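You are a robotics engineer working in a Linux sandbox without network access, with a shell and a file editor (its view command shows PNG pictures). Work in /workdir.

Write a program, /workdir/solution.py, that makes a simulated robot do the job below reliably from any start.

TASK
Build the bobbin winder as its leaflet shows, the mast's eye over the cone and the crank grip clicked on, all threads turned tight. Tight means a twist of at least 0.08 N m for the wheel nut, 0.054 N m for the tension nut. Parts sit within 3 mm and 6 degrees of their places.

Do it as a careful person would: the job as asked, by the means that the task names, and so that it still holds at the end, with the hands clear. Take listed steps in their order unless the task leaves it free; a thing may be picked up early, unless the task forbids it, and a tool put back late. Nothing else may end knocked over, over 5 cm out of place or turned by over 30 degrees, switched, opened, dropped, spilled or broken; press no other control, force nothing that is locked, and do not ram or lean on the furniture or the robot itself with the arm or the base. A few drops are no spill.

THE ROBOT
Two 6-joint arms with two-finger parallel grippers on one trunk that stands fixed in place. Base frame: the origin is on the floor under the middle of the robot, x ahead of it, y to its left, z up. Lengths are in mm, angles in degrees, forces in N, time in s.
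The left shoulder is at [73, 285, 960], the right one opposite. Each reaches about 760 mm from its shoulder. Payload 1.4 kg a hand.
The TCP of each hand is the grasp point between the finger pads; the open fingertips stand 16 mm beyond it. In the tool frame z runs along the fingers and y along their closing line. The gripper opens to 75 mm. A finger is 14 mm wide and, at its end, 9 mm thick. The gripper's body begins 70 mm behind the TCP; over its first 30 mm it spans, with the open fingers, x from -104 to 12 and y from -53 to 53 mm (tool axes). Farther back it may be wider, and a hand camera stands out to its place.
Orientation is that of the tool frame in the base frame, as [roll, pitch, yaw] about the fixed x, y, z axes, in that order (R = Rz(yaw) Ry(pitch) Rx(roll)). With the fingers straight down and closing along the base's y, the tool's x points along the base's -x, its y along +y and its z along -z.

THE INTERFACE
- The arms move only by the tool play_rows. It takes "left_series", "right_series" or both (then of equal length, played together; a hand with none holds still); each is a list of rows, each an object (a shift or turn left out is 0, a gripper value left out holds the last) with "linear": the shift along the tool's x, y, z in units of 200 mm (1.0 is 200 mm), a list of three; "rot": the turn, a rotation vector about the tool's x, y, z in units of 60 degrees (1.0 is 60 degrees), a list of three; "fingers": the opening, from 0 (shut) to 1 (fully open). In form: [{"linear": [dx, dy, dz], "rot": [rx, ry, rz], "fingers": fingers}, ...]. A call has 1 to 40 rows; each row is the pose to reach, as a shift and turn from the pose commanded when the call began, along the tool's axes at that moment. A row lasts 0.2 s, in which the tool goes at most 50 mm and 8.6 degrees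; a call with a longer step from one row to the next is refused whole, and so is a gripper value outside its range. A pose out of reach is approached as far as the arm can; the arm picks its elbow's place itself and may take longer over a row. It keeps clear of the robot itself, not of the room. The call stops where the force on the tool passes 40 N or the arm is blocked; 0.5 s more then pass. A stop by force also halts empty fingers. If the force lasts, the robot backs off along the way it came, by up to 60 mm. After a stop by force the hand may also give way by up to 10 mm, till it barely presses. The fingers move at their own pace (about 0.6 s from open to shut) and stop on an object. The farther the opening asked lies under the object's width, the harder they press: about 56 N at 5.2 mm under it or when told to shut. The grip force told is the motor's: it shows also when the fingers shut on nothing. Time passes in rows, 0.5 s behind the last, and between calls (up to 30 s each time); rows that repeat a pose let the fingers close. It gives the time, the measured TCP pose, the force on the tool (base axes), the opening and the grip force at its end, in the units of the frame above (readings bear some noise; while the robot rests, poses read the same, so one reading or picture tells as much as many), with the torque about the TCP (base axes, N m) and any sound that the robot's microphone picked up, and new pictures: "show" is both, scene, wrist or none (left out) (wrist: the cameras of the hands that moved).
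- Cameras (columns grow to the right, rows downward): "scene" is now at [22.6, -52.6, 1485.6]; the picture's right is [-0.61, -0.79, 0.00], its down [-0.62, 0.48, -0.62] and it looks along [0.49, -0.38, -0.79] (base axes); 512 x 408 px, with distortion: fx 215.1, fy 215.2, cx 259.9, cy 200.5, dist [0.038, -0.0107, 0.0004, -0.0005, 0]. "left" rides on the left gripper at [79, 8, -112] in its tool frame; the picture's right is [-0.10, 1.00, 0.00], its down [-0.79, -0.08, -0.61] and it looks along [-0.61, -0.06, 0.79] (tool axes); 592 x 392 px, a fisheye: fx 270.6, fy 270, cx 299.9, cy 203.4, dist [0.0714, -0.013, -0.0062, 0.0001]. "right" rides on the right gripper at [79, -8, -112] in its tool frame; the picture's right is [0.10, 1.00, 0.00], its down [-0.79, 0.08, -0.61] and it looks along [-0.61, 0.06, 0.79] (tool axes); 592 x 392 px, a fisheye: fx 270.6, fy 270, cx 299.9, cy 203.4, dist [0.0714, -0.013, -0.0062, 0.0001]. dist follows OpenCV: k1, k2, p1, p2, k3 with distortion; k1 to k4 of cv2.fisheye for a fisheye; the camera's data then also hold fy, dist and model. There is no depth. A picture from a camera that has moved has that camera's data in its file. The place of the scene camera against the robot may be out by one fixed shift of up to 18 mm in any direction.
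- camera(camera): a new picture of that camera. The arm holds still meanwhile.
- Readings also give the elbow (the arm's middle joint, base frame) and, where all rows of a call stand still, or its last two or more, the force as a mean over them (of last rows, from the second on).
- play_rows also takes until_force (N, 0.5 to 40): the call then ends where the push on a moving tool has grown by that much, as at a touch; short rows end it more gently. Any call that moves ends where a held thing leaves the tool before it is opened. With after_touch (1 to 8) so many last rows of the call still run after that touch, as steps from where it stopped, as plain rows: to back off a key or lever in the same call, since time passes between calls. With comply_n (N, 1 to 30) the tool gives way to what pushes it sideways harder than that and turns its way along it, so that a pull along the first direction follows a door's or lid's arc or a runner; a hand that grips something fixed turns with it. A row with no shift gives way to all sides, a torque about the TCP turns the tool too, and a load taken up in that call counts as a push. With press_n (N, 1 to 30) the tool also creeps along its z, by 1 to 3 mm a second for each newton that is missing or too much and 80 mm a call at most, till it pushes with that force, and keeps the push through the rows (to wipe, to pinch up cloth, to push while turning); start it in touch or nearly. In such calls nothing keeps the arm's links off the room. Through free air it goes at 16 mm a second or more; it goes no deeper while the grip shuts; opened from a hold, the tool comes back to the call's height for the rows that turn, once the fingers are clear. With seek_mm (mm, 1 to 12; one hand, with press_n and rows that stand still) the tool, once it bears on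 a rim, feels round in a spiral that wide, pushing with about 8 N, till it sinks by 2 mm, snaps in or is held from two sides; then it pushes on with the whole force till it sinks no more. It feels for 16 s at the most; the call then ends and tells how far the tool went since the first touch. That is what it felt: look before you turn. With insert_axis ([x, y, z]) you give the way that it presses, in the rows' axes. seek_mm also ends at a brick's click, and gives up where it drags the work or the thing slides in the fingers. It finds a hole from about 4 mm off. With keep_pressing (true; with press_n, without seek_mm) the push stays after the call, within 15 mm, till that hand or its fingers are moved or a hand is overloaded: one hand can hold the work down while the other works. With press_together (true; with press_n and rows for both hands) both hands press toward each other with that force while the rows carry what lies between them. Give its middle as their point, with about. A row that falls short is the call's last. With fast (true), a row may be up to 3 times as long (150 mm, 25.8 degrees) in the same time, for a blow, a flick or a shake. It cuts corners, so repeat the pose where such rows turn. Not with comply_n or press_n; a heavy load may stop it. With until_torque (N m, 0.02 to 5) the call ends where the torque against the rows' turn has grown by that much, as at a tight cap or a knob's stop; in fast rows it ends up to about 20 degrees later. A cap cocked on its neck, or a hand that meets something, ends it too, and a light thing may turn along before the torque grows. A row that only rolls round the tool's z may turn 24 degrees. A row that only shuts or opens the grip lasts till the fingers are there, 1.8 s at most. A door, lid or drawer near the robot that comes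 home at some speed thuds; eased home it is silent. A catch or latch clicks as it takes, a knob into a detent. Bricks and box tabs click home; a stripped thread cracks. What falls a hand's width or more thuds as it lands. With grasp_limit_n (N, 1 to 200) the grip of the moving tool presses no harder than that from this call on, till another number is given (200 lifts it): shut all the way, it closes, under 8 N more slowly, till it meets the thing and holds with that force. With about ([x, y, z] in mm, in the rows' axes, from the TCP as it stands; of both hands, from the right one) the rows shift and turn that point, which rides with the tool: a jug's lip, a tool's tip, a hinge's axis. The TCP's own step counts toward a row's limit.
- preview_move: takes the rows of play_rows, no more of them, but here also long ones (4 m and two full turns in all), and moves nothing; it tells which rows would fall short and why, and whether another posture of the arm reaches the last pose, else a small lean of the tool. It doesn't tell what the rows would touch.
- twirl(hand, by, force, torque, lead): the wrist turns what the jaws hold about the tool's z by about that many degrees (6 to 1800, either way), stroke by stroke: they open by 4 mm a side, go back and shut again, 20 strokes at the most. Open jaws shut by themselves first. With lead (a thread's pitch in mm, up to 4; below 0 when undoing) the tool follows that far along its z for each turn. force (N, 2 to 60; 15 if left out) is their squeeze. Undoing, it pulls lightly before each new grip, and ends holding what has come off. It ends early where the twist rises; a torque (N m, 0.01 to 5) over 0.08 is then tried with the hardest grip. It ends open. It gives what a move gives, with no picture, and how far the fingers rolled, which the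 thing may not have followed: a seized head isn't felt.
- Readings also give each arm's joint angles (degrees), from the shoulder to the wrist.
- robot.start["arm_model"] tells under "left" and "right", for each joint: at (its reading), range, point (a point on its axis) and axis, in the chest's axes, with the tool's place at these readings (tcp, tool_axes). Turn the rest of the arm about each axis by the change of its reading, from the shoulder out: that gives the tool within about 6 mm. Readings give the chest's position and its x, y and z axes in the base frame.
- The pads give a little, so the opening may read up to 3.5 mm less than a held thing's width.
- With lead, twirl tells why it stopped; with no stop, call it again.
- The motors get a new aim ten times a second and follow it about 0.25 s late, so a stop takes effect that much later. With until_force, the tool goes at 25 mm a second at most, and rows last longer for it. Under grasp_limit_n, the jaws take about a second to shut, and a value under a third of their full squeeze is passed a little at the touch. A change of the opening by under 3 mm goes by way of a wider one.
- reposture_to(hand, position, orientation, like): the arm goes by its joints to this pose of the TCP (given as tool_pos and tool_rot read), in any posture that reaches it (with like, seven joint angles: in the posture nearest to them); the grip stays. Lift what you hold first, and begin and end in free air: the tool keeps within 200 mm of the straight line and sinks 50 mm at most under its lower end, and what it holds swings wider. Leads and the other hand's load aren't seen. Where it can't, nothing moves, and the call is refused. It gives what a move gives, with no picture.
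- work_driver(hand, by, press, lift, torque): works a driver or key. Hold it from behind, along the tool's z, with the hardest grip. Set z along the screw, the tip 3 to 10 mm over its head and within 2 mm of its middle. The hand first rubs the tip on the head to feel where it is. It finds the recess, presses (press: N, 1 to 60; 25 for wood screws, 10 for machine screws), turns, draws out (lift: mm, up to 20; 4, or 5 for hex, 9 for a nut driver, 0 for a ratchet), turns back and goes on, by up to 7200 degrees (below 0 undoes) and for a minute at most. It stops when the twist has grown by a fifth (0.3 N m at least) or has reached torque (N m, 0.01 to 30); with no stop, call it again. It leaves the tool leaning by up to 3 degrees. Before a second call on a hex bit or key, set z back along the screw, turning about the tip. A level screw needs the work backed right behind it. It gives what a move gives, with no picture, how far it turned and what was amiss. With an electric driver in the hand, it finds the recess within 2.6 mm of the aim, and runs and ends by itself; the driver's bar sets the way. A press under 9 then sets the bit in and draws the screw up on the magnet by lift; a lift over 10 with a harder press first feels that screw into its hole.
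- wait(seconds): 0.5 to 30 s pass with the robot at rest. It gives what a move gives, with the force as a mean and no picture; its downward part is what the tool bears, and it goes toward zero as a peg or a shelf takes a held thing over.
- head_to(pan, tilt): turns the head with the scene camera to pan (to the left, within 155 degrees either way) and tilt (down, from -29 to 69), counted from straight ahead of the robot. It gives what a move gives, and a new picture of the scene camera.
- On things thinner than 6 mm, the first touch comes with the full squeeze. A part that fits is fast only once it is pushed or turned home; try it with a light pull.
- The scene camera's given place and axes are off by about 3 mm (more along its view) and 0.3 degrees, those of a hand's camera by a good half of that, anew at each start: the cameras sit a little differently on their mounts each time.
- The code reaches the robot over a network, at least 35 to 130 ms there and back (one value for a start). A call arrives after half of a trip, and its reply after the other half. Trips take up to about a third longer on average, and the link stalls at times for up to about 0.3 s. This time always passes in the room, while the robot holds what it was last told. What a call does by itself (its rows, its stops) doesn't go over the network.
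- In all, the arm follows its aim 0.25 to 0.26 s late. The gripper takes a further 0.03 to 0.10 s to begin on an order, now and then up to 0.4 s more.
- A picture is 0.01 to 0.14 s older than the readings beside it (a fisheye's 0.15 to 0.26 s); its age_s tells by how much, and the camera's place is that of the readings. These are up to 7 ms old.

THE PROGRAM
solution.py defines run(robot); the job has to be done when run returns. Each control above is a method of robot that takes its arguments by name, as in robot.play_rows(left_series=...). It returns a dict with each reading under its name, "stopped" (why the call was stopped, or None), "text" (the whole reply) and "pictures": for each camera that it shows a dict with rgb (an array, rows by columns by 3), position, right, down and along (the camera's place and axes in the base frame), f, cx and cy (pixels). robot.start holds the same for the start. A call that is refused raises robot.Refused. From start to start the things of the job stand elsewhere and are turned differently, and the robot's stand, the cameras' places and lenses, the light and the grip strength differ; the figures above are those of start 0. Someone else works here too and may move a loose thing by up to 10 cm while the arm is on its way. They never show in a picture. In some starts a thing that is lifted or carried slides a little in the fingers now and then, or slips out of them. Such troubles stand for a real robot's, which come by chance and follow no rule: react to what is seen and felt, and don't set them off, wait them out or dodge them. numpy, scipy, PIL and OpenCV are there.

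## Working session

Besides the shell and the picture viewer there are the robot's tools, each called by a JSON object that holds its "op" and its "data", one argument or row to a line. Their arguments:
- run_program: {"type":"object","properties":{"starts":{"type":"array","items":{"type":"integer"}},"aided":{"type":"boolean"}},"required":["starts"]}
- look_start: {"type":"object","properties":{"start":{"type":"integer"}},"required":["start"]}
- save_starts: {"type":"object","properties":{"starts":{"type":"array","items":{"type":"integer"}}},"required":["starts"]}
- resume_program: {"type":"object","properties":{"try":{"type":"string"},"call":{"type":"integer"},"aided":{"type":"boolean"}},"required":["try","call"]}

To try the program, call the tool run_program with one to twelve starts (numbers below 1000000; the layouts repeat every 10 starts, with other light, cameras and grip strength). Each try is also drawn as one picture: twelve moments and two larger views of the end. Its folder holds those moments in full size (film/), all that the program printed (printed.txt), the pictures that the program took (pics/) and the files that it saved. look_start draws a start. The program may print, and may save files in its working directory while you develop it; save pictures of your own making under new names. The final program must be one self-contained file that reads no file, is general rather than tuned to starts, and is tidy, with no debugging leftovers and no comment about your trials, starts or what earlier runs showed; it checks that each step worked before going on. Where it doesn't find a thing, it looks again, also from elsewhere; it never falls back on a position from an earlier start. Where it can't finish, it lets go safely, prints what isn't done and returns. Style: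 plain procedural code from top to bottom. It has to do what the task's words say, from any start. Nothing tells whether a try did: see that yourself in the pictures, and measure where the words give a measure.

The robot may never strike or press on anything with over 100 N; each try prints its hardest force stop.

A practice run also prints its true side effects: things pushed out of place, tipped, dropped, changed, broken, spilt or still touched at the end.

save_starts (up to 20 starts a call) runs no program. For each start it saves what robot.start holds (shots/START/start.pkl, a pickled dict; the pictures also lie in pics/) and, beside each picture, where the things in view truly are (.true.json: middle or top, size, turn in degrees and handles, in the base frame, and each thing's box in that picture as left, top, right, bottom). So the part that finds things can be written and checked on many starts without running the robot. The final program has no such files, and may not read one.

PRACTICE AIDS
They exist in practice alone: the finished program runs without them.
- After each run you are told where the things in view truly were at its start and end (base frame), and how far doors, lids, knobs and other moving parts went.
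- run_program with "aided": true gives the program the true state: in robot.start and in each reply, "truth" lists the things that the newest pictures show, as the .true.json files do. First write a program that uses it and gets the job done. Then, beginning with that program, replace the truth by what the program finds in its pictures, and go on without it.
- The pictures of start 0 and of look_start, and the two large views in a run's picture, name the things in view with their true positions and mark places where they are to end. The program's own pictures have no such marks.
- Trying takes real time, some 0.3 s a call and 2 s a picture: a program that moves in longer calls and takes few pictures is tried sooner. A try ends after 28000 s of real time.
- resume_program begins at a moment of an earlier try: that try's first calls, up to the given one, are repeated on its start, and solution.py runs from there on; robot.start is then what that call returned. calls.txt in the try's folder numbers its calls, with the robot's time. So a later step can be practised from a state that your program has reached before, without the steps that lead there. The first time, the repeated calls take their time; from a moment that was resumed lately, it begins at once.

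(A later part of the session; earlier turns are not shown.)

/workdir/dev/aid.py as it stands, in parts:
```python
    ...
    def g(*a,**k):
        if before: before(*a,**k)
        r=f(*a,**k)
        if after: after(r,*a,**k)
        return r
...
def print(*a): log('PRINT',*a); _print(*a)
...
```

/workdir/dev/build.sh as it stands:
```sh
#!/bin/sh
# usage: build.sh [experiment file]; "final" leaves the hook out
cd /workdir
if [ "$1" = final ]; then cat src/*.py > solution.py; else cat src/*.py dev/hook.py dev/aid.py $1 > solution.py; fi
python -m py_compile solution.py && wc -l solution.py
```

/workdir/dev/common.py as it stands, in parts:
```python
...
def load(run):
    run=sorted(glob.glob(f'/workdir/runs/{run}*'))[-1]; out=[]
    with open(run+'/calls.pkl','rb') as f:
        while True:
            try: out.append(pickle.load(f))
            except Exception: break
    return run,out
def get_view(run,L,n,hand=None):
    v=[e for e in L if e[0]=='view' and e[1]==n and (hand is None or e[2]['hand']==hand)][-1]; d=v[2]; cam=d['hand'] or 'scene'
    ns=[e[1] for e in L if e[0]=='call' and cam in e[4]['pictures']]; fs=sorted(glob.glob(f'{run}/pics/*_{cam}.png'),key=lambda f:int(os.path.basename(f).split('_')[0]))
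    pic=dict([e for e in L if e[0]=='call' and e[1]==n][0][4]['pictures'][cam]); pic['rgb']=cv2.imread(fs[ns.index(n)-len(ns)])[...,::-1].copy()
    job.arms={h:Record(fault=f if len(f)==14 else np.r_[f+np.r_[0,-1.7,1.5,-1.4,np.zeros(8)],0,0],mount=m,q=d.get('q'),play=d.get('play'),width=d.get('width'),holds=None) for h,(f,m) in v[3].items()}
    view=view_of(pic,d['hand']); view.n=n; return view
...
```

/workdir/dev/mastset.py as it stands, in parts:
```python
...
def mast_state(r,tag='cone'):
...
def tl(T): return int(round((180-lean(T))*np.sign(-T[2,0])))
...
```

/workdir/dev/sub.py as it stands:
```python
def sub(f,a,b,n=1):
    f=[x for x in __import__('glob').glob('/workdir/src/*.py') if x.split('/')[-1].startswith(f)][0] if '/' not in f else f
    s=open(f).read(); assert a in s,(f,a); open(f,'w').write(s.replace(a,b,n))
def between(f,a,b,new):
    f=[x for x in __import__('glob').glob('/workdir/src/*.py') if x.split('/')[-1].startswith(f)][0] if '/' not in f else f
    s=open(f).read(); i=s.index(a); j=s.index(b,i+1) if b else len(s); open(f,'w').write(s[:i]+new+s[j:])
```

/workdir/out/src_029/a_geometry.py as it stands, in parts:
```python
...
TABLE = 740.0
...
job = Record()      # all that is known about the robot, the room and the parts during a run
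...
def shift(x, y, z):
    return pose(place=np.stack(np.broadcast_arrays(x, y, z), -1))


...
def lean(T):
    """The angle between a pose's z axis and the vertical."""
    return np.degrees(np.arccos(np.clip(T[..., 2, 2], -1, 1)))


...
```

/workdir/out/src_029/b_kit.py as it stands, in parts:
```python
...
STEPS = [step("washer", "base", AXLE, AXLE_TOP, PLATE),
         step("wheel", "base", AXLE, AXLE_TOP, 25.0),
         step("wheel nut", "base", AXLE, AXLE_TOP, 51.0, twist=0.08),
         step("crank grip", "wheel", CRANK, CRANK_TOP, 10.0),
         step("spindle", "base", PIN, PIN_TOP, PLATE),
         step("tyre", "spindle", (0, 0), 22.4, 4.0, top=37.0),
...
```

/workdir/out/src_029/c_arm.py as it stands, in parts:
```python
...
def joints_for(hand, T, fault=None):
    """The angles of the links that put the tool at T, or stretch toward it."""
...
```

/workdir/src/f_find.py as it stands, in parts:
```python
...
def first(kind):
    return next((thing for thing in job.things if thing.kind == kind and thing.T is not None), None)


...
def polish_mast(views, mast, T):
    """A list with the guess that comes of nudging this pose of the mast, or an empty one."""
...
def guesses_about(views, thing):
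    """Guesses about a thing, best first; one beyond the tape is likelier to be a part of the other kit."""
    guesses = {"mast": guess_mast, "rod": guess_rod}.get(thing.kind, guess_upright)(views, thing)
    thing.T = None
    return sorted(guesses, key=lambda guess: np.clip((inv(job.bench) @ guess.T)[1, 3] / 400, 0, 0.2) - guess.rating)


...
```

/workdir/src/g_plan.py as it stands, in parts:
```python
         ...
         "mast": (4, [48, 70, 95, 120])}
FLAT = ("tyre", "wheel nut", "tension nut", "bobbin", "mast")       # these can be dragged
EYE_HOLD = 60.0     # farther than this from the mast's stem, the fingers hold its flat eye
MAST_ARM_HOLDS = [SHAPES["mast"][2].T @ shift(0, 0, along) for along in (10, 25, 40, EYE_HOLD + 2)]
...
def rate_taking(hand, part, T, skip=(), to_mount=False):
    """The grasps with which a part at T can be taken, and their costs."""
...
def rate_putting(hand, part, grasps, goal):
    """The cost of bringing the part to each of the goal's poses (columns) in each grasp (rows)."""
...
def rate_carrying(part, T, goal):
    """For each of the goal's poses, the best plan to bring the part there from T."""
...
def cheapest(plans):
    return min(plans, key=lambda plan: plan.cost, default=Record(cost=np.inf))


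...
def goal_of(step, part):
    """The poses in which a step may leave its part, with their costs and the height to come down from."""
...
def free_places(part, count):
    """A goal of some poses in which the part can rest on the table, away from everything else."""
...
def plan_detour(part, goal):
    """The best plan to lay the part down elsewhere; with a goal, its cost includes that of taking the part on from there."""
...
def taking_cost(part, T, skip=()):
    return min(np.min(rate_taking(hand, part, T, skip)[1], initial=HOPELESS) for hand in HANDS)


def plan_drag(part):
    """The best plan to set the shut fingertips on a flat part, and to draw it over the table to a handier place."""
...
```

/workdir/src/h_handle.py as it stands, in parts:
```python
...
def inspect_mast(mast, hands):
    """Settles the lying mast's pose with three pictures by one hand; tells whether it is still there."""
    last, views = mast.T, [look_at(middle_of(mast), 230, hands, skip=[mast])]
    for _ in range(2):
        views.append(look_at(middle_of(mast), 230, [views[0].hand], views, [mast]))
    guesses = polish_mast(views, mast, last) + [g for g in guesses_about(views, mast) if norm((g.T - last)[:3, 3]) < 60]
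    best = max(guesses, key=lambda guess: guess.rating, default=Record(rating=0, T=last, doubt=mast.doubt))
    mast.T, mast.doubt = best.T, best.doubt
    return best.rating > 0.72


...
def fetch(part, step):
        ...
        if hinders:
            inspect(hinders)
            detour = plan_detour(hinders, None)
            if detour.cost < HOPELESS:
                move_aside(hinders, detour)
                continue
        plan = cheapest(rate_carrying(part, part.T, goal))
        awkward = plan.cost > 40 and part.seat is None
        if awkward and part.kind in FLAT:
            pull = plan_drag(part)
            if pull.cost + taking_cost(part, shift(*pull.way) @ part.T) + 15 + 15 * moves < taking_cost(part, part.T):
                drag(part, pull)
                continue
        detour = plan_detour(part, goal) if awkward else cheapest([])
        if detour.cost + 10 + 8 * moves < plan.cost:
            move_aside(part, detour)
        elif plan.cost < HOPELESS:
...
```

```bash
cd /workdir; cat > /tmp/e.py <<'EOF'
exec(open('dev/sub.py').read())
sub('h','''    guesses = polish_mast(views, mast, last) + [g for g in guesses_about(views, mast) if norm((g.T - last)[:3, 3]) < 60]
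    best = max(guesses, key=lambda guess: guess.rating, default=Record(rating=0, T=last, doubt=mast.doubt))
''','''    best = max(polish_mast(views, mast, last) + guesses_about(views, mast), default=Record(rating=0, T=last, doubt=mast.doubt),
               key=lambda guess: guess.rating - (norm((guess.T - last)[:3, 3]) / 250) ** 2)
''')
EOF
python /tmp/e.py; ls runs | tr '\n' ' ' | cut -c1-2500; echo; grep -H "TEXT.*held thing" runs/*/log.txt | cut -c1-130 | head -40; cat dev/slips.py | head -20
```

```text
002_start1 003_start0 004_start0 005_start0 005_start10 006_start20 006_start21 006_start22 006_start23 006_start24 006_start25 006_start26 006_start27 006_start28 006_start29 007_start3 009_start23 010_start20 010_start23 011_start23 012_start23 013_start23 014_start30 014_start31 014_start32 014_start33 014_start34 014_start35 014_start36 014_start37 014_start38 014_start39 015_start40 015_start43 015_start47 016_start40 016_start43 017_start40 017_start43 018_start40 018_start43 018_start47 019_start40 020_start47 021_start47 022_start47 023_start50 023_start51 023_start52 023_start53 023_start54 023_start57 024_start60 024_start62 024_start63 024_start64 024_start67 025_start70 025_start72 025_start74 025_start76 025_start78 026_start0 027_start80 027_start81 027_start82 027_start83 027_start84 027_start85 027_start86 027_start87 027_start88 027_start89 028_start90 028_start91 028_start92 028_start93 028_start94 028_start95 028_start96 028_start97 028_start98 028_start99 029_start105 029_start106 030_start112 030_start116 030_start117 030_start119 

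runs/025_start78/log.txt:[1406 3104]   TEXT stopped in row 31 (right hand): the held thing left the tool; the commanded pose is no
runs/027_start85/log.txt:[746 1534]   TEXT stopped in row 1 (left hand): the held thing left the tool; the commanded pose is now t
runs/028_start93/log.txt:[721 1359]   TEXT stopped in row 4 (right hand): the held thing left the tool; the commanded pose is now 
runs/028_start94/log.txt:[406 861]   TEXT stopped in row 7 (left hand): the held thing left the tool; the commanded pose is now th
runs/028_start95/log.txt:[87 177]   TEXT stopped in row 7 (left hand): the held thing left the tool; the commanded pose is now the
runs/028_start96/log.txt:[695 1498]   TEXT stopped in row 12 (right hand): the held thing left the tool; the commanded pose is now
runs/028_start96/log.txt:[918 2017]   TEXT stopped in row 13 (right hand): the held thing left the tool; the commanded pose is now
runs/028_start96/log.txt:[1040 2295]   TEXT stopped in row 11 (left hand): the held thing left the tool; the commanded pose is now
import re,glob,sys,numpy as np
rows=[]
for f in sorted(glob.glob(f'/workdir/runs/{sys.argv[1]}*/log.txt')):
    kind=None;first=False
    for l in open(f):
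        m=re.search(r' pick (.*?) (left|right) tilt (-?\d+)',l)
        if m and 'see' not in l: kind=m[1];tilt=int(m[3]);first=True
        if 'picked' in l: pk=l
        if ' near ' in l and first:
            first=False
            v=[np.array(x.split(),float) for x in re.findall(r'\[([-\d. e]+)\]',l)[1:]]
            if len(v)<3: continue
            e=v[1][:3]-v[0]
            rows.append((f.split('/')[-2][-2:],l.split()[0][1:],kind,tilt,e.round(1),v[1][3],v[2],'SLID' in l))
for k in dict.fromkeys(r[2] for r in rows):
    print(k,' | '.join(f'{r[0]} t{r[3]} e{np.linalg.norm(r[4][:2]):.1f}/{r[4][2]:.1f} a{r[5]:.0f} s{np.linalg.norm(r[6]):.1f}{"S" if r[7] else ""}' for r in rows if r[2]==k))
```

```bash
cd /workdir; cat > /tmp/z.py <<'EOF'
exec(open('/workdir/dev/mastset.py').read().split("if __name__")[0])
mast_state('030_start116','rod'); part=first('seat'); goal=goal_of(STEPS[12],part); t0=time.time()
p=cheapest(rate_carrying(part,part.T,goal)); d=plan_detour(part,goal); print(p.cost,d.cost,d.to[:3,3],tl(d.to@d.grasp),cheapest(rate_carrying(part,d.to,goal)).cost,taking_cost(part,part.T),time.time()-t0)
mast_state('030_start119','survey'); run,L=load('030_start119'); arms=job.arms; ns=sorted({e[1] for e in L if e[0]=='fit' and e[2]=='wheel' and e[1]<66}|{e[1] for e in L if e[0]=='view' and 45<e[1]<66})
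views=[get_view(run,L,n) for n in ns]; 
for v in views: v.T=[e for e in L if e[0]=='fit' and e[1]==v.n][-1][7]
job.things=[t for t in job.things if t.kind in('base','wheel','cone','board','block')]; b=[t for t in job.things if t.kind=='block'][0]; t0=time.time()
print([(round(g.rating,2),g.T[:2,3].round(0)) for g in guesses_about(views,b)[:8]],time.time()-t0)
EOF
python /tmp/z.py
```

```text
Traceback (most recent call last):
  File "/tmp/z.py", line 3, in <module>
    p=cheapest(rate_carrying(part,part.T,goal)); d=plan_detour(part,goal); print(p.cost,d.cost,d.to[:3,3],tl(d.to@d.grasp),cheapest(rate_carrying(part,d.to,goal)).cost,taking_cost(part,part.T),time.time()-t0)
                                                                                               ^^^^
AttributeError: 'types.SimpleNamespace' object has no attribute 'to'
```

```bash
cd /workdir; cat > /tmp/z.py <<'EOF'
exec(open('/workdir/dev/mastset.py').read().split("if __name__")[0])
mast_state('030_start116','rod'); part=first('seat'); goal=goal_of(STEPS[12],part); t0=time.time()
p=cheapest(rate_carrying(part,part.T,goal)); print(p.cost,taking_cost(part,part.T),taking_cost(part,part.T,[first('mast')]),part.T[:3,3])
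fp=free_places(part,100); print(fp.costs.round(0)[::10]); pl=rate_carrying(part,part.T,fp); print(np.sort([q.cost for q in pl])[:20].round(0))
g,c=rate_taking('right',part,part.T); print(c[:5],[tl(part.T@x) for x in g[:5]],joints_for('right',part.T@g[0]))
print(np.sort(rate_putting('right',part,g[:1],fp)[0])[:10])
EOF
python /tmp/z.py
```

```text
153.20645444255135 130.77587539410433 98.64577561433848 [706.51 -35.56 739.98]
[2. 2. 2. 5. 6. 4. 3. 3. 7. 5.]
[202. 202. 205. 206. 207. 208. 210. 210. 211. 214. 217. 219. 222. 223. 228. 236. 242. 249. 256. 390.]
[130.78] [55] [21.33 79.32 42.89  3.54  5.78  2.8 ]
[71.13 71.6  73.81 75.32 76.37 76.74 78.98 79.45 79.88 83.41]
```

```bash
cd /workdir; cat > /tmp/e.py <<'EOF'
exec(open('dev/sub.py').read())
sub('g','''FLAT = ("tyre", "wheel nut", "tension nut", "bobbin", "mast")       # these can be dragged
''','''TALL = ("crank grip", "spindle", "spring", "rod", "cone")       # these fall over easily
''')
sub('h','''if awkward and part.kind in FLAT:''','''if awkward and part.kind not in TALL and part.T[2, 3] < TABLE + 10:''')
EOF
python /tmp/e.py; cat > /tmp/z.py <<'EOF'
exec(open('/workdir/dev/mastset.py').read().split("if __name__")[0])
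mast_state('030_start116','rod'); part=first('seat'); goal=goal_of(STEPS[12],part); t0=time.time()
d=plan_drag(part); print(d.cost,d.way,180-lean(d.tool),taking_cost(part,shift(*d.way)@part.T),cheapest(rate_carrying(part,shift(*d.way)@part.T,goal)).cost)
mast_state('030_start119','survey'); run,L=load('030_start119'); arms=job.arms; ns=sorted({e[1] for e in L if e[0]=='view' and 45<e[1]<66})
views=[get_view(run,L,n) for n in ns]; 
for v in views: v.T=[e for e in L if e[0]=='fit' and e[1]==v.n][-1][7]
job.things=[t for t in job.things if t.kind in('base','wheel','cone','board','block')]; b=[t for t in job.things if t.kind=='block'][0]; t0=time.time()
print([(round(g.rating,2),g.T[:2,3].round(0)) for g in guesses_about(views,b)[:8]],time.time()-t0)
EOF
python /tmp/z.py
```

```text
1.6985137952114262 [-80.   0.   0.] 54.999999999999986 4.548471225768795 13.434622187779546
[(np.float64(0.83), array([691.,  11.])), (np.float64(0.82), array([691.,  10.])), (np.float64(0.67), array([685.,  18.])), (np.float64(0.66), array([685.,  18.])), (np.float64(0.64), array([685.,  18.])), (np.float64(0.57), array([723., -21.])), (np.float64(0.54), array([720., -26.])), (np.float64(0.5), array([720., -26.]))] 8.534953594207764
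```

```bash
cd /workdir; dev/build.sh; cp -r src out/src_031
```

```text
2586 solution.py
```

{"op": "run_program", "data": {
  "starts": [120,121,122,123,124,125,126,127,128,129],
  "aided": true
}}

```text
start 120: the program ran to its end; ended at 2033 s after 900 calls; force stops 0; side effects: none; picture: runs/031_start120/film.png
truly, at the start (base frame, mm): winder base middle [572.0, -241.0, 772.0], turned -82.0 degrees; thrust washer middle [402.0, -104.0, 755.0], turned -80.0 degrees; drive wheel middle [468.0, -608.0, 753.0], turned 116.0 degrees; winder spindle middle [496.0, -476.0, 758.0], turned 66.0 degrees; rubber tyre middle [407.0, -299.0, 744.0], turned -126.0 degrees; plastic bobbin middle [342.0, -234.0, 746.0], turned -16.0 degrees; tension disc middle [412.0, -163.0, 755.0], turned -80.0 degrees; tension disc middle [422.0, -222.0, 755.0], turned -80.0 degrees; tension spring middle [383.0, -387.0, 748.0], turned 47.0 degrees; cone rod middle [589.0, -444.0, 788.0], turned -81.0 degrees; cone seat middle [356.0, -513.0, 754.0], turned 75.0 degrees; winding cone middle [280.0, -401.0, 788.0], turned 39.0 degrees; thread mast middle [524.0, -548.0, 748.0], turned 77.0 degrees; wheel nut middle [424.0, -436.0, 745.0], turned 25.0 degrees; crank grip middle [459.0, -349.0, 757.0], turned 119.0 degrees; tension nut middle [296.0, -256.0, 745.0], turned -93.0 degrees
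truly, at the end (base frame, mm): winder base middle [571.0, -241.0, 772.0], turned -82.0 degrees; drive wheel middle [579.0, -293.0, 778.0], turned -128.0 degrees; winder spindle middle [587.0, -347.0, 779.0], turned 13.0 degrees; rubber tyre middle [587.0, -347.0, 769.0], turned 162.0 degrees; plastic bobbin middle [586.0, -347.0, 788.0], turned -49.0 degrees; tension disc middle [543.0, -220.0, 780.0], turned -91.0 degrees; tension disc middle [543.0, -220.0, 775.0], turned -31.0 degrees; tension spring middle [542.0, -219.0, 790.0], turned 76.0 degrees; cone seat middle [553.0, -147.0, 774.0], turned 126.0 degrees; winding cone middle [553.0, -148.0, 812.0], turned 119.0 degrees; thread mast middle [681.0, -77.0, 747.0], turned 177.0 degrees; wheel nut middle [579.0, -293.0, 797.0], turned -82.0 degrees; crank grip middle [554.0, -273.0, 792.0], turned 97.0 degrees; tension nut middle [543.0, -220.0, 803.0], turned 27.0 degrees; rivet post middle [340.0, 150.0, 752.0], turned -90.0 degrees; disc board middle [412.0, -163.0, 746.0], turned -80.0 degrees
Trying the wheel again: the right arm was stopped: stopped in row 7 (right hand): the held thing left the tool; the commanded pose is now the measured one
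Trying the mast again: the right arm was stopped: stopped in row 9 (right hand): the held thing left the tool; the commanded pose is now the measured one
Trying the mast again: no hand can bring the mast to its place
Trying the mast again: no hand can bring the mast to its place
Trying the mast again: no hand can bring the mast to its place
Trying the mast again: no hand can bring the mast to its place
Trying the mast again: no hand can bring the mast to its place
Trying the mast again: no hand can bring the mast to its place
Trying the mast again: no hand can bring the mast to its place
Trying the mast again: no hand can bring the mast to its place
Trying the mast again: no hand can bring the mast to its place
Trying the mast again: no hand can bring the mast to its place
Trying the mast again: no hand can bring the mast to its place
Trying the mast again: no hand can bring the mast to its place
Not done (the mast could not be fitted): mast

start 121: the program ran to its end; ended at 1829 s after 766 calls; force stops 0; side effects: none; picture: runs/031_start121/film.png
truly, at the start (base frame, mm): winder base middle [465.0, 166.0, 772.0], turned -33.0 degrees; thrust washer middle [266.0, 175.0, 755.0], turned -42.0 degrees; drive wheel middle [453.0, -85.0, 753.0], turned 125.0 degrees; winder spindle middle [250.0, 81.0, 758.0], turned 180.0 degrees; rubber tyre middle [396.0, 36.0, 744.0], turned -114.0 degrees; plastic bobbin middle [206.0, 208.0, 746.0], turned 58.0 degrees; tension disc middle [311.0, 135.0, 755.0], turned -42.0 degrees; tension disc middle [355.0, 94.0, 755.0], turned -42.0 degrees; tension spring middle [320.0, -62.0, 748.0], turned -120.0 degrees; cone rod middle [642.0, -20.0, 788.0], turned -44.0 degrees; cone seat middle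 [618.0, -129.0, 754.0], turned 120.0 degrees; winding cone middle [496.0, -254.0, 788.0], turned 149.0 degrees; thread mast middle [513.0, -150.0, 765.0], turned 40.0 degrees; wheel nut middle [368.0, -47.0, 745.0], turned 169.0 degrees; crank grip middle [211.0, 11.0, 757.0], turned -85.0 degrees; tension nut middle [292.0, -10.0, 745.0], turned 162.0 degrees
truly, at the end (base frame, mm): winder base middle [465.0, 166.0, 772.0], turned -33.0 degrees; drive wheel middle [508.0, 137.0, 778.0], turned -115.0 degrees; winder spindle middle [555.0, 107.0, 779.0], turned -139.0 degrees; rubber tyre middle [555.0, 107.0, 769.0], turned -114.0 degrees; plastic bobbin middle [555.0, 107.0, 788.0], turned -131.0 degrees; tension disc middle [430.0, 159.0, 775.0], turned -13.0 degrees; tension disc middle [430.0, 159.0, 780.0], turned -23.0 degrees; tension spring middle [429.0, 159.0, 790.0], turned -89.0 degrees; cone seat middle [382.0, 214.0, 774.0], turned -169.0 degrees; winding cone middle [380.0, 215.0, 812.0], turned -160.0 degrees; thread mast middle [412.0, 215.0, 824.0], turned -34.0 degrees; wheel nut middle [508.0, 137.0, 797.0], turned 57.0 degrees; crank grip middle [480.0, 151.0, 792.0], turned 33.0 degrees; tension nut middle [430.0, 159.0, 803.0], turned -12.0 degrees; strap ring middle [202.0, 336.0, 755.0], turned -45.0 degrees; ring saddle middle [163.0, 297.0, 757.0], turned -45.0 degrees
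Trying the spring again: the spring isn't where it was

start 122: the program ran to its end; ended at 3360 s after 1288 calls; force stops 0; side effects: none; picture: runs/031_start122/film.png
truly, at the start (base frame, mm): winder base middle [544.0, 168.0, 772.0], turned 141.0 degrees; thrust washer middle [368.0, 122.0, 755.0], turned -43.0 degrees; drive wheel middle [632.0, -73.0, 753.0], turned -133.0 degrees; winder spindle middle [456.0, -102.0, 758.0], turned -34.0 degrees; rubber tyre middle [388.0, -8.0, 744.0], turned -118.0 degrees; plastic bobbin middle [293.0, 42.0, 746.0], turned 127.0 degrees; tension disc middle [411.0, 81.0, 755.0], turned -43.0 degrees; tension disc middle [455.0, 39.0, 755.0], turned -43.0 degrees; tension spring middle [475.0, 104.0, 748.0], turned 170.0 degrees; cone rod middle [690.0, 64.0, 788.0], turned -41.0 degrees; cone seat middle [540.0, -34.0, 754.0], turned 119.0 degrees; winding cone middle [526.0, -196.0, 788.0], turned 33.0 degrees; thread mast middle [692.0, -200.0, 748.0], turned 101.0 degrees; wheel nut middle [445.0, -36.0, 745.0], turned -64.0 degrees; crank grip middle [335.0, 221.0, 757.0], turned 14.0 degrees; tension nut middle [658.0, -183.0, 745.0], turned -73.0 degrees
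truly, at the end (base frame, mm): winder base middle [544.0, 168.0, 772.0], turned 141.0 degrees; drive wheel middle [503.0, 201.0, 778.0], turned -41.0 degrees; winder spindle middle [460.0, 237.0, 779.0], turned -29.0 degrees; rubber tyre middle [460.0, 237.0, 769.0], turned -111.0 degrees; plastic bobbin middle [460.0, 237.0, 788.0], turned 153.0 degrees; tension disc middle [579.0, 172.0, 780.0], turned -29.0 degrees; tension disc middle [579.0, 172.0, 775.0], turned -19.0 degrees; tension spring middle [578.0, 173.0, 790.0], turned -174.0 degrees; cone seat middle [621.0, 113.0, 774.0], turned 155.0 degrees; winding cone middle [622.0, 112.0, 812.0], turned 78.0 degrees; thread mast middle [591.0, 115.0, 824.0], turned 141.0 degrees; wheel nut middle [504.0, 201.0, 797.0], turned 176.0 degrees; crank grip middle [483.0, 177.0, 792.0], turned 70.0 degrees; tension nut middle [579.0, 172.0, 803.0], turned 70.0 degrees; ring saddle middle [205.0, 325.0, 757.0], turned -45.0 degrees; ring saddle middle [269.0, 262.0, 757.0], turned -45.0 degrees
Trying the tension nut again: the fingers missed the tension nut
Trying the mast again: the mast didn't go on
The left hand didn't get clear: there is no place for the mast
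Trying the mast again: the mast didn't go on
Trying the mast again: the mast didn't go on
The left hand didn't get clear: there is no place for the mast
Trying the mast again: the mast didn't go on
Trying the mast again: the mast didn't go on
The left hand didn't get clear: there is no place for the mast
Trying the mast again: the mast didn't go on

start 123: the program ran to its end; ended at 1589 s after 781 calls; force stops 0; side effects: none; picture: runs/031_start123/film.png
truly, at the start (base frame, mm): winder base middle [487.0, -197.0, 772.0], turned -90.0 degrees; thrust washer middle [340.0, -14.0, 755.0], turned -81.0 degrees; drive wheel middle [343.0, -314.0, 753.0], turned -98.0 degrees; winder spindle middle [208.0, -16.0, 758.0], turned 98.0 degrees; rubber tyre middle [215.0, -149.0, 744.0], turned 131.0 degrees; plastic bobbin middle [262.0, -315.0, 746.0], turned 50.0 degrees; tension disc middle [349.0, -73.0, 755.0], turned -81.0 degrees; tension disc middle [358.0, -133.0, 755.0], turned -81.0 degrees; tension spring middle [247.0, -240.0, 748.0], turned 157.0 degrees; cone rod middle [490.0, -403.0, 788.0], turned -89.0 degrees; cone seat middle [313.0, -211.0, 754.0], turned 174.0 degrees; winding cone middle [288.0, -473.0, 788.0], turned 137.0 degrees; thread mast middle [428.0, -465.0, 748.0], turned -136.0 degrees; wheel nut middle [352.0, 73.0, 745.0], turned -74.0 degrees; crank grip middle [474.0, -4.0, 757.0], turned 34.0 degrees; tension nut middle [213.0, -345.0, 745.0], turned 145.0 degrees
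truly, at the end (base frame, mm): winder base middle [486.0, -197.0, 772.0], turned -90.0 degrees; drive wheel middle [486.0, -249.0, 778.0], turned -98.0 degrees; winder spindle middle [486.0, -305.0, 779.0], turned -11.0 degrees; rubber tyre middle [486.0, -305.0, 769.0], turned 14.0 degrees; plastic bobbin middle [486.0, -305.0, 788.0], turned 61.0 degrees; tension disc middle [461.0, -172.0, 780.0], turned -101.0 degrees; tension disc middle [462.0, -172.0, 775.0], turned -111.0 degrees; tension spring middle [461.0, -171.0, 790.0], turned -84.0 degrees; cone rod middle [482.0, -102.0, 788.0], turned -46.0 degrees; cone seat middle [482.0, -101.0, 774.0], turned 165.0 degrees; winding cone middle [482.0, -102.0, 812.0], turned -133.0 degrees; thread mast middle [498.0, -127.0, 824.0], turned -90.0 degrees; wheel nut middle [486.0, -249.0, 797.0], turned 82.0 degrees; crank grip middle [455.0, -245.0, 792.0], turned 8.0 degrees; tension nut middle [462.0, -172.0, 803.0], turned -143.0 degrees; rivet post middle [240.0, 250.0, 752.0], turned -90.0 degrees

start 124: the program ran to its end; ended at 1740 s after 780 calls; force stops 0; side effects: none; picture: runs/031_start124/film.png
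truly, at the start (base frame, mm): winder base middle [552.0, 203.0, 772.0], turned -48.0 degrees; thrust washer middle [338.0, 206.0, 755.0], turned -45.0 degrees; drive wheel middle [575.0, -41.0, 753.0], turned 77.0 degrees; winder spindle middle [356.0, 59.0, 758.0], turned -127.0 degrees; rubber tyre middle [393.0, 295.0, 744.0], turned -150.0 degrees; plastic bobbin middle [313.0, 82.0, 746.0], turned 162.0 degrees; tension disc middle [380.0, 163.0, 755.0], turned -45.0 degrees; tension disc middle [423.0, 121.0, 755.0], turned -45.0 degrees; tension spring middle [551.0, -161.0, 748.0], turned -141.0 degrees; cone rod middle [681.0, 81.0, 788.0], turned -39.0 degrees; cone seat middle [497.0, 51.0, 754.0], turned 132.0 degrees; winding cone middle [619.0, -138.0, 788.0], turned 131.0 degrees; thread mast middle [664.0, -70.0, 749.0], turned 81.0 degrees; wheel nut middle [258.0, 188.0, 745.0], turned 70.0 degrees; crank grip middle [430.0, 194.0, 757.0], turned -174.0 degrees; tension nut middle [663.0, 16.0, 745.0], turned -163.0 degrees
truly, at the end (base frame, mm): winder base middle [552.0, 202.0, 772.0], turned -48.0 degrees; drive wheel middle [587.0, 164.0, 778.0], turned 177.0 degrees; winder spindle middle [625.0, 122.0, 779.0], turned -118.0 degrees; rubber tyre middle [625.0, 123.0, 769.0], turned 178.0 degrees; plastic bobbin middle [625.0, 123.0, 788.0], turned -160.0 degrees; tension disc middle [516.0, 205.0, 775.0], turned -18.0 degrees; tension disc middle [516.0, 204.0, 780.0], turned -38.0 degrees; tension spring middle [516.0, 204.0, 790.0], turned -104.0 degrees; cone seat middle [485.0, 270.0, 774.0], turned 159.0 degrees; winding cone middle [486.0, 270.0, 812.0], turned 160.0 degrees; thread mast middle [514.0, 263.0, 825.0], turned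 -48.0 degrees; wheel nut middle [587.0, 164.0, 797.0], turned -7.0 degrees; crank grip middle [589.0, 196.0, 792.0], turned -117.0 degrees; tension nut middle [517.0, 204.0, 803.0], turned 42.0 degrees; ring saddle middle [233.0, 368.0, 757.0], turned -45.0 degrees; dome nut middle [208.0, 287.0, 746.0], turned -45.0 degrees

start 125: the program ran to its end; ended at 1916 s after 824 calls; force stops 0; side effects: none; picture: runs/031_start125/film.png
truly, at the start (base frame, mm): winder base middle [486.0, 178.0, 772.0], turned -45.0 degrees; thrust washer middle [280.0, 213.0, 755.0], turned -74.0 degrees; drive wheel middle [529.0, -59.0, 753.0], turned -41.0 degrees; winder spindle middle [549.0, 242.0, 758.0], turned -138.0 degrees; rubber tyre middle [686.0, -59.0, 744.0], turned -55.0 degrees; plastic bobbin middle [629.0, -114.0, 746.0], turned 37.0 degrees; tension disc middle [297.0, 156.0, 755.0], turned -74.0 degrees; tension disc middle [314.0, 98.0, 755.0], turned -74.0 degrees; tension spring middle [470.0, 10.0, 748.0], turned -104.0 degrees; cone rod middle [652.0, 85.0, 788.0], turned -30.0 degrees; cone seat middle [257.0, 35.0, 754.0], turned 22.0 degrees; winding cone middle [518.0, -224.0, 788.0], turned -180.0 degrees; thread mast middle [716.0, 6.0, 759.0], turned -5.0 degrees; wheel nut middle [377.0, 33.0, 745.0], turned 78.0 degrees; crank grip middle [333.0, -16.0, 757.0], turned -59.0 degrees; tension nut middle [506.0, 44.0, 745.0], turned -64.0 degrees
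truly, at the end (base frame, mm): winder base middle [486.0, 178.0, 772.0], turned -45.0 degrees; drive wheel middle [522.0, 142.0, 778.0], turned -83.0 degrees; winder spindle middle [562.0, 102.0, 779.0], turned -158.0 degrees; rubber tyre middle [562.0, 102.0, 769.0], turned 22.0 degrees; plastic bobbin middle [561.0, 102.0, 788.0], turned 79.0 degrees; tension disc middle [451.0, 179.0, 775.0], turned -44.0 degrees; tension disc middle [450.0, 179.0, 780.0], turned -44.0 degrees; cone seat middle [416.0, 243.0, 774.0], turned 64.0 degrees; winding cone middle [416.0, 243.0, 812.0], turned -139.0 degrees; thread mast middle [446.0, 238.0, 825.0], turned -47.0 degrees; wheel nut middle [523.0, 141.0, 797.0], turned -55.0 degrees; crank grip middle [491.0, 137.0, 792.0], turned -8.0 degrees; tension nut middle [451.0, 179.0, 803.0], turned 140.0 degrees; ring saddle middle [198.0, 332.0, 757.0], turned -45.0 degrees; strap ring middle [237.0, 371.0, 755.0], turned -45.0 degrees; leather washer middle [272.0, 407.0, 755.0], turned -45.0 degrees
Trying the tension nut again: the tension nut isn't where it was

start 126: the program ran to its end; ended at 2418 s after 1037 calls; force stops 0; side effects: none; picture: runs/031_start126/film.png
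truly, at the start (base frame, mm): winder base middle [432.0, 217.0, 772.0], turned -50.0 degrees; thrust washer middle [252.0, 123.0, 755.0], turned -80.0 degrees; drive wheel middle [531.0, -44.0, 753.0], turned 117.0 degrees; winder spindle middle [371.0, -124.0, 758.0], turned -7.0 degrees; rubber tyre middle [249.0, 266.0, 744.0], turned -25.0 degrees; plastic bobbin middle [344.0, -71.0, 746.0], turned 146.0 degrees; tension disc middle [262.0, 64.0, 755.0], turned -80.0 degrees; tension disc middle [271.0, 5.0, 755.0], turned -80.0 degrees; tension spring middle [433.0, -165.0, 748.0], turned 29.0 degrees; cone rod middle [584.0, 90.0, 788.0], turned -46.0 degrees; cone seat middle [701.0, -28.0, 754.0], turned -160.0 degrees; winding cone middle [534.0, -212.0, 788.0], turned 8.0 degrees; thread mast middle [680.0, -105.0, 750.0], turned -49.0 degrees; wheel nut middle [438.0, 75.0, 745.0], turned -21.0 degrees; crank grip middle [366.0, 145.0, 757.0], turned 0.0 degrees; tension nut middle [411.0, -38.0, 745.0], turned -139.0 degrees
truly, at the end (base frame, mm): winder base middle [432.0, 217.0, 772.0], turned -50.0 degrees; drive wheel middle [465.0, 177.0, 778.0], turned -124.0 degrees; winder spindle middle [501.0, 135.0, 779.0], turned -13.0 degrees; rubber tyre middle [501.0, 135.0, 769.0], turned -3.0 degrees; plastic bobbin middle [501.0, 135.0, 788.0], turned 174.0 degrees; tension disc middle [396.0, 220.0, 775.0], turned -38.0 degrees; tension disc middle [396.0, 220.0, 780.0], turned -40.0 degrees; tension spring middle [397.0, 219.0, 790.0], turned 54.0 degrees; cone seat middle [366.0, 286.0, 774.0], turned -173.0 degrees; winding cone middle [367.0, 286.0, 812.0], turned 95.0 degrees; thread mast middle [381.0, 326.0, 760.0], turned -1.0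 degrees; wheel nut middle [465.0, 177.0, 797.0], turned -120.0 degrees; crank grip middle [439.0, 195.0, 792.0], turned -5.0 degrees; tension nut middle [396.0, 220.0, 803.0], turned 44.0 degrees; strap ring middle [202.0, 336.0, 755.0], turned -45.0 degrees; ring saddle middle [163.0, 297.0, 757.0], turned -45.0 degrees
Trying the wheel again: the wheel isn't where it was
Trying the mast again: no hand can bring the mast to its place
Trying the mast again: the right arm was stopped: stopped in row 8 (right hand): the held thing left the tool; the commanded pose is now the measured one
Trying the mast again: the right arm was stopped: stopped in row 15 (right hand): the held thing left the tool; the commanded pose is now the measured one
Trying the mast again: the mast isn't where it was
Trying the mast again: the mast has left the hand
Trying the mast again: the mast is stuck
Trying the mast again: the fingers missed the mast
The mast shows poorly in its place, and nowhere else.

start 127: the program ran to its end; ended at 1654 s after 731 calls; force stops 0; side effects: none; picture: runs/031_start127/film.png
truly, at the start (base frame, mm): winder base middle [522.0, -210.0, 772.0], turned 72.0 degrees; thrust washer middle [390.0, -170.0, 755.0], turned -90.0 degrees; drive wheel middle [421.0, -620.0, 753.0], turned -175.0 degrees; winder spindle middle [270.0, -196.0, 758.0], turned 98.0 degrees; rubber tyre middle [356.0, -527.0, 744.0], turned -84.0 degrees; plastic bobbin middle [364.0, -92.0, 746.0], turned 90.0 degrees; tension disc middle [390.0, -230.0, 755.0], turned -90.0 degrees; tension disc middle [390.0, -290.0, 755.0], turned -90.0 degrees; tension spring middle [507.0, -611.0, 748.0], turned 75.0 degrees; cone rod middle [577.0, -500.0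, 788.0], turned -94.0 degrees; cone seat middle [365.0, -367.0, 754.0], turned -65.0 degrees; winding cone middle [504.0, -404.0, 788.0], turned -48.0 degrees; thread mast middle [366.0, -508.0, 748.0], turned -156.0 degrees; wheel nut middle [318.0, -102.0, 745.0], turned -124.0 degrees; crank grip middle [329.0, -197.0, 757.0], turned 177.0 degrees; tension nut middle [440.0, -412.0, 745.0], turned 163.0 degrees
truly, at the end (base frame, mm): winder base middle [522.0, -210.0, 772.0], turned 72.0 degrees; thrust washer middle [538.0, -160.0, 763.0], turned -88.0 degrees; drive wheel middle [538.0, -161.0, 778.0], turned -94.0 degrees; winder spindle middle [555.0, -107.0, 779.0], turned 108.0 degrees; rubber tyre middle [555.0, -107.0, 769.0], turned -39.0 degrees; plastic bobbin middle [554.0, -107.0, 788.0], turned 85.0 degrees; tension disc middle [538.0, -241.0, 775.0], turned -57.0 degrees; tension disc middle [538.0, -241.0, 780.0], turned -97.0 degrees; cone seat middle [497.0, -301.0, 774.0], turned -69.0 degrees; winding cone middle [496.0, -300.0, 812.0], turned -26.0 degrees; thread mast middle [489.0, -273.0, 824.0], turned 72.0 degrees; wheel nut middle [538.0, -160.0, 797.0], turned 96.0 degrees; crank grip middle [506.0, -158.0, 792.0], turned 162.0 degrees; tension nut middle [538.0, -241.0, 803.0], turned -2.0 degrees; disc board middle [390.0, -230.0, 746.0], turned -90.0 degrees; stiffener strip middle [435.0, 325.0, 754.0], turned -90.0 degrees
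Trying the spindle again: the right arm was stopped: stopped in row 9 (right hand): the held thing left the tool; the commanded pose is now the measured one

start 128: the program ran to its end; ended at 2004 s after 863 calls; force stops 0; side effects: none; picture: runs/031_start128/film.png
truly, at the start (base frame, mm): winder base middle [523.0, 51.0, 772.0], turned -35.0 degrees; thrust washer middle [325.0, 85.0, 755.0], turned -45.0 degrees; drive wheel middle [540.0, -182.0, 753.0], turned -48.0 degrees; winder spindle middle [264.0, 121.0, 758.0], turned 173.0 degrees; rubber tyre middle [302.0, -31.0, 744.0], turned 124.0 degrees; plastic bobbin middle [523.0, -289.0, 746.0], turned -155.0 degrees; tension disc middle [368.0, 42.0, 755.0], turned -45.0 degrees; tension disc middle [410.0, 0.0, 755.0], turned -45.0 degrees; tension spring middle [347.0, -106.0, 748.0], turned -52.0 degrees; cone rod middle [696.0, -54.0, 788.0], turned -59.0 degrees; cone seat middle [426.0, 216.0, 754.0], turned 157.0 degrees; winding cone middle [583.0, -265.0, 788.0], turned -67.0 degrees; thread mast middle [655.0, -100.0, 764.0], turned 22.0 degrees; wheel nut middle [393.0, -123.0, 745.0], turned -121.0 degrees; crank grip middle [472.0, -73.0, 757.0], turned 88.0 degrees; tension nut middle [291.0, 176.0, 745.0], turned 112.0 degrees
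truly, at the end (base frame, mm): winder base middle [523.0, 51.0, 772.0], turned -35.0 degrees; drive wheel middle [565.0, 22.0, 778.0], turned -65.0 degrees; winder spindle middle [611.0, -11.0, 779.0], turned -148.0 degrees; rubber tyre middle [611.0, -11.0, 769.0], turned 172.0 degrees; plastic bobbin middle [611.0, -10.0, 788.0], turned -126.0 degrees; tension disc middle [488.0, 46.0, 780.0], turned -36.0 degrees; tension disc middle [488.0, 46.0, 775.0], turned -24.0 degrees; tension spring middle [488.0, 46.0, 790.0], turned -23.0 degrees; cone seat middle [443.0, 102.0, 774.0], turned 179.0 degrees; winding cone middle [442.0, 102.0, 812.0], turned -17.0 degrees; thread mast middle [472.0, 102.0, 824.0], turned -35.0 degrees; wheel nut middle [566.0, 22.0, 797.0], turned 91.0 degrees; crank grip middle [536.0, 8.0, 792.0], turned 87.0 degrees; tension nut middle [488.0, 45.0, 803.0], turned -32.0 degrees; strap ring middle [209.0, 329.0, 755.0], turned -45.0 degrees; ring saddle middle [170.0, 290.0, 757.0], turned -45.0 degrees

start 129: the program ran to its end; ended at 2016 s after 919 calls; force stops 0; side effects: none; picture: runs/031_start129/film.png
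truly, at the start (base frame, mm): winder base middle [563.0, 168.0, 772.0], turned 135.0 degrees; thrust washer middle [337.0, 119.0, 755.0], turned -36.0 degrees; drive wheel middle [642.0, -180.0, 753.0], turned -144.0 degrees; winder spindle middle [519.0, 50.0, 758.0], turned -122.0 degrees; rubber tyre middle [389.0, 216.0, 744.0], turned -160.0 degrees; plastic bobbin middle [544.0, -93.0, 746.0], turned -173.0 degrees; tension disc middle [385.0, 83.0, 755.0], turned -36.0 degrees; tension disc middle [434.0, 48.0, 755.0], turned -36.0 degrees; cone rod middle [663.0, 25.0, 789.0], turned -50.0 degrees; cone seat middle [487.0, -10.0, 754.0], turned 117.0 degrees; winding cone middle [489.0, -120.0, 788.0], turned 81.0 degrees; thread mast middle [734.0, -23.0, 765.0], turned 39.0 degrees; wheel nut middle [424.0, 150.0, 745.0], turned -14.0 degrees; crank grip middle [274.0, 219.0, 757.0], turned -55.0 degrees; tension nut middle [325.0, 12.0, 745.0], turned -144.0 degrees; ring saddle middle [233.0, 297.0, 757.0], turned -45.0 degrees
truly, at the end (base frame, mm): winder base middle [563.0, 168.0, 772.0], turned 135.0 degrees; drive wheel middle [526.0, 205.0, 778.0], turned -42.0 degrees; winder spindle middle [486.0, 244.0, 779.0], turned -139.0 degrees; rubber tyre middle [486.0, 244.0, 769.0], turned -172.0 degrees; plastic bobbin middle [486.0, 244.0, 788.0], turned -117.0 degrees; tension disc middle [599.0, 168.0, 775.0], turned -15.0 degrees; tension disc middle [598.0, 168.0, 780.0], turned -15.0 degrees; tension spring middle [598.0, 168.0, 790.0], turned -91.0 degrees; cone seat middle [634.0, 105.0, 774.0], turned 150.0 degrees; winding cone middle [632.0, 105.0, 812.0], turned 112.0 degrees; thread mast middle [604.0, 109.0, 825.0], turned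 133.0 degrees; wheel nut middle [526.0, 204.0, 797.0], turned -157.0 degrees; crank grip middle [505.0, 181.0, 792.0], turned 46.0 degrees; tension nut middle [599.0, 168.0, 803.0], turned 69.0 degrees; ring saddle middle [233.0, 297.0, 757.0], turned -45.0 degrees; strap ring middle [272.0, 336.0, 755.0], turned -45.0 degrees
Trying the rod again: the fingers missed the mast
Trying the rod again: the fingers missed the mast
Trying the rod again: the rod isn't where it was
Trying the rod again: the rod isn't where it was
Trying the mast again: the mast has left the hand
```

```bash
cd /workdir; for s in 120 126; do echo == $s; grep -E "STEP|PRINT|END|DRAG|detour|turning| pick |picked|laid|inspect mast|FIND|find |seated|RESULT|work yaw|TEXT|lowered" runs/031_start$s/log.txt | sed -n '/STEP mast/,$p' | cut -c1-150 | head -$([ $s = 120 ] && echo 28 || echo 90); done
```

```text
== 120
[631 1372] STEP mast 0
[631 1372]  turning [ 0. 54. 93. 59.]
[640 1396]  inspect mast True [-1.3  1.8 -1.7 92. ]
[640 1396]  detour mast 27
[640 1396]  pick mast right tilt 23 at [ 4. -7. 82.]
[643 1428]   see mast pick 0.6 0.86 [-0.5  2.3  0.3]
[645 1432]   see mast pick 0.63 0.88 [ 0.1  0.1 -1.2]
[650 1440]  picked w 1.9 sc 0.67 slip [ 0.   0.4 -0.2 -0.3  0.4  0.1] err [ 0.2  1.3 -1.3 92. ]
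[658 1458]  laid mast [ 420. -339.  746.] err [ 3.5  2.7  0.9 92. ]
[667 1473]  inspect mast True [ 2.2  2.2 -1.5 92. ]
[667 1473]  pick mast right tilt -32 at [ 4. -7. 84.]
[670 1489]   see mast pick 0.61 0.91 [-0.6  1.2 -0.3]
[674 1498]   see mast pick 0.58 0.9 [ 0.6 -0.8  0.1]
[679 1506]  picked w 2.1 sc 0.75 slip [ 0.3 -0.5 -2.3  0.9  0.4 -0.1] err [ 3.1  2.2 -0.4 92. ]
[679 1506]  work yaw 0.0 stroke 0.0 tilt 60
[683 1524]   TEXT stopped in row 9 (right hand): the held thing left the tool; the commanded pose is now the measured one ['stopped in row 9 (right ha
[683 1524] PRINT Trying the mast again: the right arm was stopped: stopped in row 9 (right hand): the held thing left the tool; the commanded pose is 
[689 1532] STEP mast 1
[698 1553]  FIND AGAIN mast
[713 1606]  find mast True 5 [-5.6  2.7  2.  92. ]
[713 1606]  seated False 3 seen [-31.2  45.6   3. ] true [-36.8  48.3   5.1  92. ]
[713 1606] RESULT mast False cpu 369
[716 1618] STEP mast 2
[725 1633]  inspect mast True [-6.  -1.4  1.7 92. ]
[725 1633]  detour mast 999
[725 1633] PRINT Trying the mast again: no hand can bring the mast to its place
[731 1650] STEP mast 3
[740 1665]  inspect mast True [-4.8 -0.7  1.2 92. ]
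== 126
[669 1453] STEP mast 0
[669 1453]  turning [ 0. 32. 32. 32.]
[680 1482]  inspect mast True [ 4.7  2.5 -4.3 92. ]
[680 1482]  detour mast 999
[680 1482] PRINT Trying the mast again: no hand can bring the mast to its place
[688 1505] STEP mast 1
[699 1523]  inspect mast True [ 6.  -2.9  1.8 92. ]
[699 1523]  DRAG mast right 2 [-80.   0.   0.] lean 55 from [ 638. -180.  748.]
[715 1558]  inspect mast True [ 7.6  4.4 -2.  92. ]
[715 1558]  detour mast 50
[715 1558]  pick mast right tilt 44 at [ 1. -7. 74.]
[718 1577]   see mast pick 0.53 0.93 [ 1.4 -5.   0.4]
[721 1583]   see mast pick 0.42 0.93 [ 1.   0.3 -0.6]
[726 1590]  picked w 2.5 sc 0.46 slip [ 0.2  0.7 -1.   1.   0.4  0.5] err [ 1.9  5.8 -3.7 92. ]
[728 1595]   TEXT stopped in row 8 (right hand): the held thing left the tool; the commanded pose is now the measured one ['stopped in row 8 (right ha
[728 1595] PRINT Trying the mast again: the right arm was stopped: stopped in row 8 (right hand): the held thing left the tool; the commanded pose is 
[736 1609] STEP mast 2
[747 1631]  inspect mast True [ 2.8  1.1 -2.7 92. ]
[747 1631]  detour mast 30
[747 1631]  pick mast right tilt 27 at [ 4. -7. 75.]
[750 1654]   see mast pick 0.76 0.94 [-2.  -0.5 -0.3]
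[753 1660]   see mast pick 0.44 0.92 [-0.9  0.   1.3]
[758 1668]  picked w 2.0 sc 0.73 slip [ 0.2  0.3 -0.1  1.9  0.9 -0.5] err [ 3.9  3.8 -4.1 93. ]
[766 1684]  laid mast [367. -23. 746.] err [ 6.2  6.5  0.9 92. ]
[775 1696]  inspect mast True [ 3.2 -0.2  0.4 92. ]
[775 1696]  pick mast right tilt -21 at [ 4. -7. 82.]
[778 1709]   see mast pick 0.59 0.94 [-3.4 -0.5  1.7]
[780 1713]   see mast pick 0.62 0.94 [ 0.  -0.3  2.7]
[785 1721]  picked w 2.3 sc 0.79 slip [-1.1 -0.1 -3.7  2.2 -0.5 -1.8] err [ 6.5  1.9 -0.6 92. ]
[785 1721]  work yaw 0.0 stroke 0.0 tilt 71
[787 1728]   TEXT stopped in row 15 (right hand): the held thing left the tool; the commanded pose is now the measured one ['stopped in row 15 (right 
[787 1728] PRINT Trying the mast again: the right arm was stopped: stopped in row 15 (right hand): the held thing left the tool; the commanded pose is
[795 1742] STEP mast 3
[806 1765]  inspect mast True [143.3 -68.1 -21.1  92. ]
[806 1765]  detour mast 63
[806 1765]  pick mast left tilt 22 at [-62. -49. 153.]
[811 1805]   see mast pick 0.29 0.86 [2.9 1.4 0.8]
[811 1805] PRINT Trying the mast again: the mast isn't where it was
[817 1813] STEP mast 4
[826 1828]  inspect mast True [ 1.9 -0.4 -0.9 92. ]
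[826 1828]  detour mast 25
[826 1828]  pick mast left tilt 28 at [ 4. -7. 75.]
[829 1861]   see mast pick 0.7 0.81 [-0.1 -2.1  0.5]
[831 1865]   see mast pick 0.69 0.81 [-0.2 -0.  -0.3]
[836 1873] PRINT Trying the mast again: the mast has left the hand
[837 1874]   TEXT stopped in row 1 (left hand): the held thing left the tool; the commanded pose is now the measured one ['stopped in row 1 (left hand
[842 1881] STEP mast 5
[853 1902]  inspect mast True [ 0.8  0.2  1.2 92. ]
[853 1902]  detour mast 26
[853 1902]  pick mast left tilt 29 at [ 4. -7. 75.]
[858 1943]   see mast pick 0.7 0.84 [ 0.3 -0.4  1.2]
[860 1947]   see mast pick 0.41 0.75 [ 0.1 -0.1 -0.4]
[865 1955]  picked w 2.0 sc 0.64 slip [-0.9  0.   0.4  0.6 -2.  -0.6] err [ 0.6  0.3 -1.5 92. ]
[873 1971]  laid mast [418. -16. 746.] err [ 1.8  0.9  0.9 92. ]
[884 1990]  inspect mast True [ 2.4  1.  -0.8 92. ]
[884 1990]  pick mast right tilt -31 at [ 4. -7. 84.]
[887 2000]   see mast pick 0.55 0.96 [-4.2  3.2 -0.2]
[889 2004]   see mast pick 0.56 0.94 [ 0.4  0.4 -0.1]
[894 2012]  picked w 2.0 sc 0.68 slip [-0.6 -0.1  0.6  1.7  0.  -1.6] err [ 8.   1.3 -2.2 92. ]
[894 2012]  work yaw 0.0 stroke 0.0 tilt 60
[907 2055]   lowered False
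[958 2243]   TEXT stopped in row 10 (right hand): the arm was blocked; the commanded pose is now the measured one ['stops so far: 1', 'stopped in row 
[959 2243]   lowered False
[962 2248] PRINT Trying the mast again: the mast is stuck
[970 2263] STEP mast 6
[970 2263]  pick mast left tilt -14 at [ 2. -1. 65.]
[973 2274]   see mast pick 0.28 0.88 [-4.9  5.4 -0.4]
[975 2278]   see mast pick 0.29 0.7 [ 0.3  0.1 -0.1]
[976 2279] PRINT Trying the mast again: the fingers missed the mast
[982 2286] STEP mast 7
[993 2311]  FIND AGAIN mast
[1001 2333]  find mast False 2 
[1035 2407]  find mast False 10 
[1035 2407] PRINT The mast shows poorly in its place, and nowhere else.
[1035 2407]  seated True 3 seen [0. 0. 0.] true [-47.3  18.5 -65.   99. ]
[1035 2407] RESULT mast True cpu 616
[1037 2418] END cpu 615.75
```

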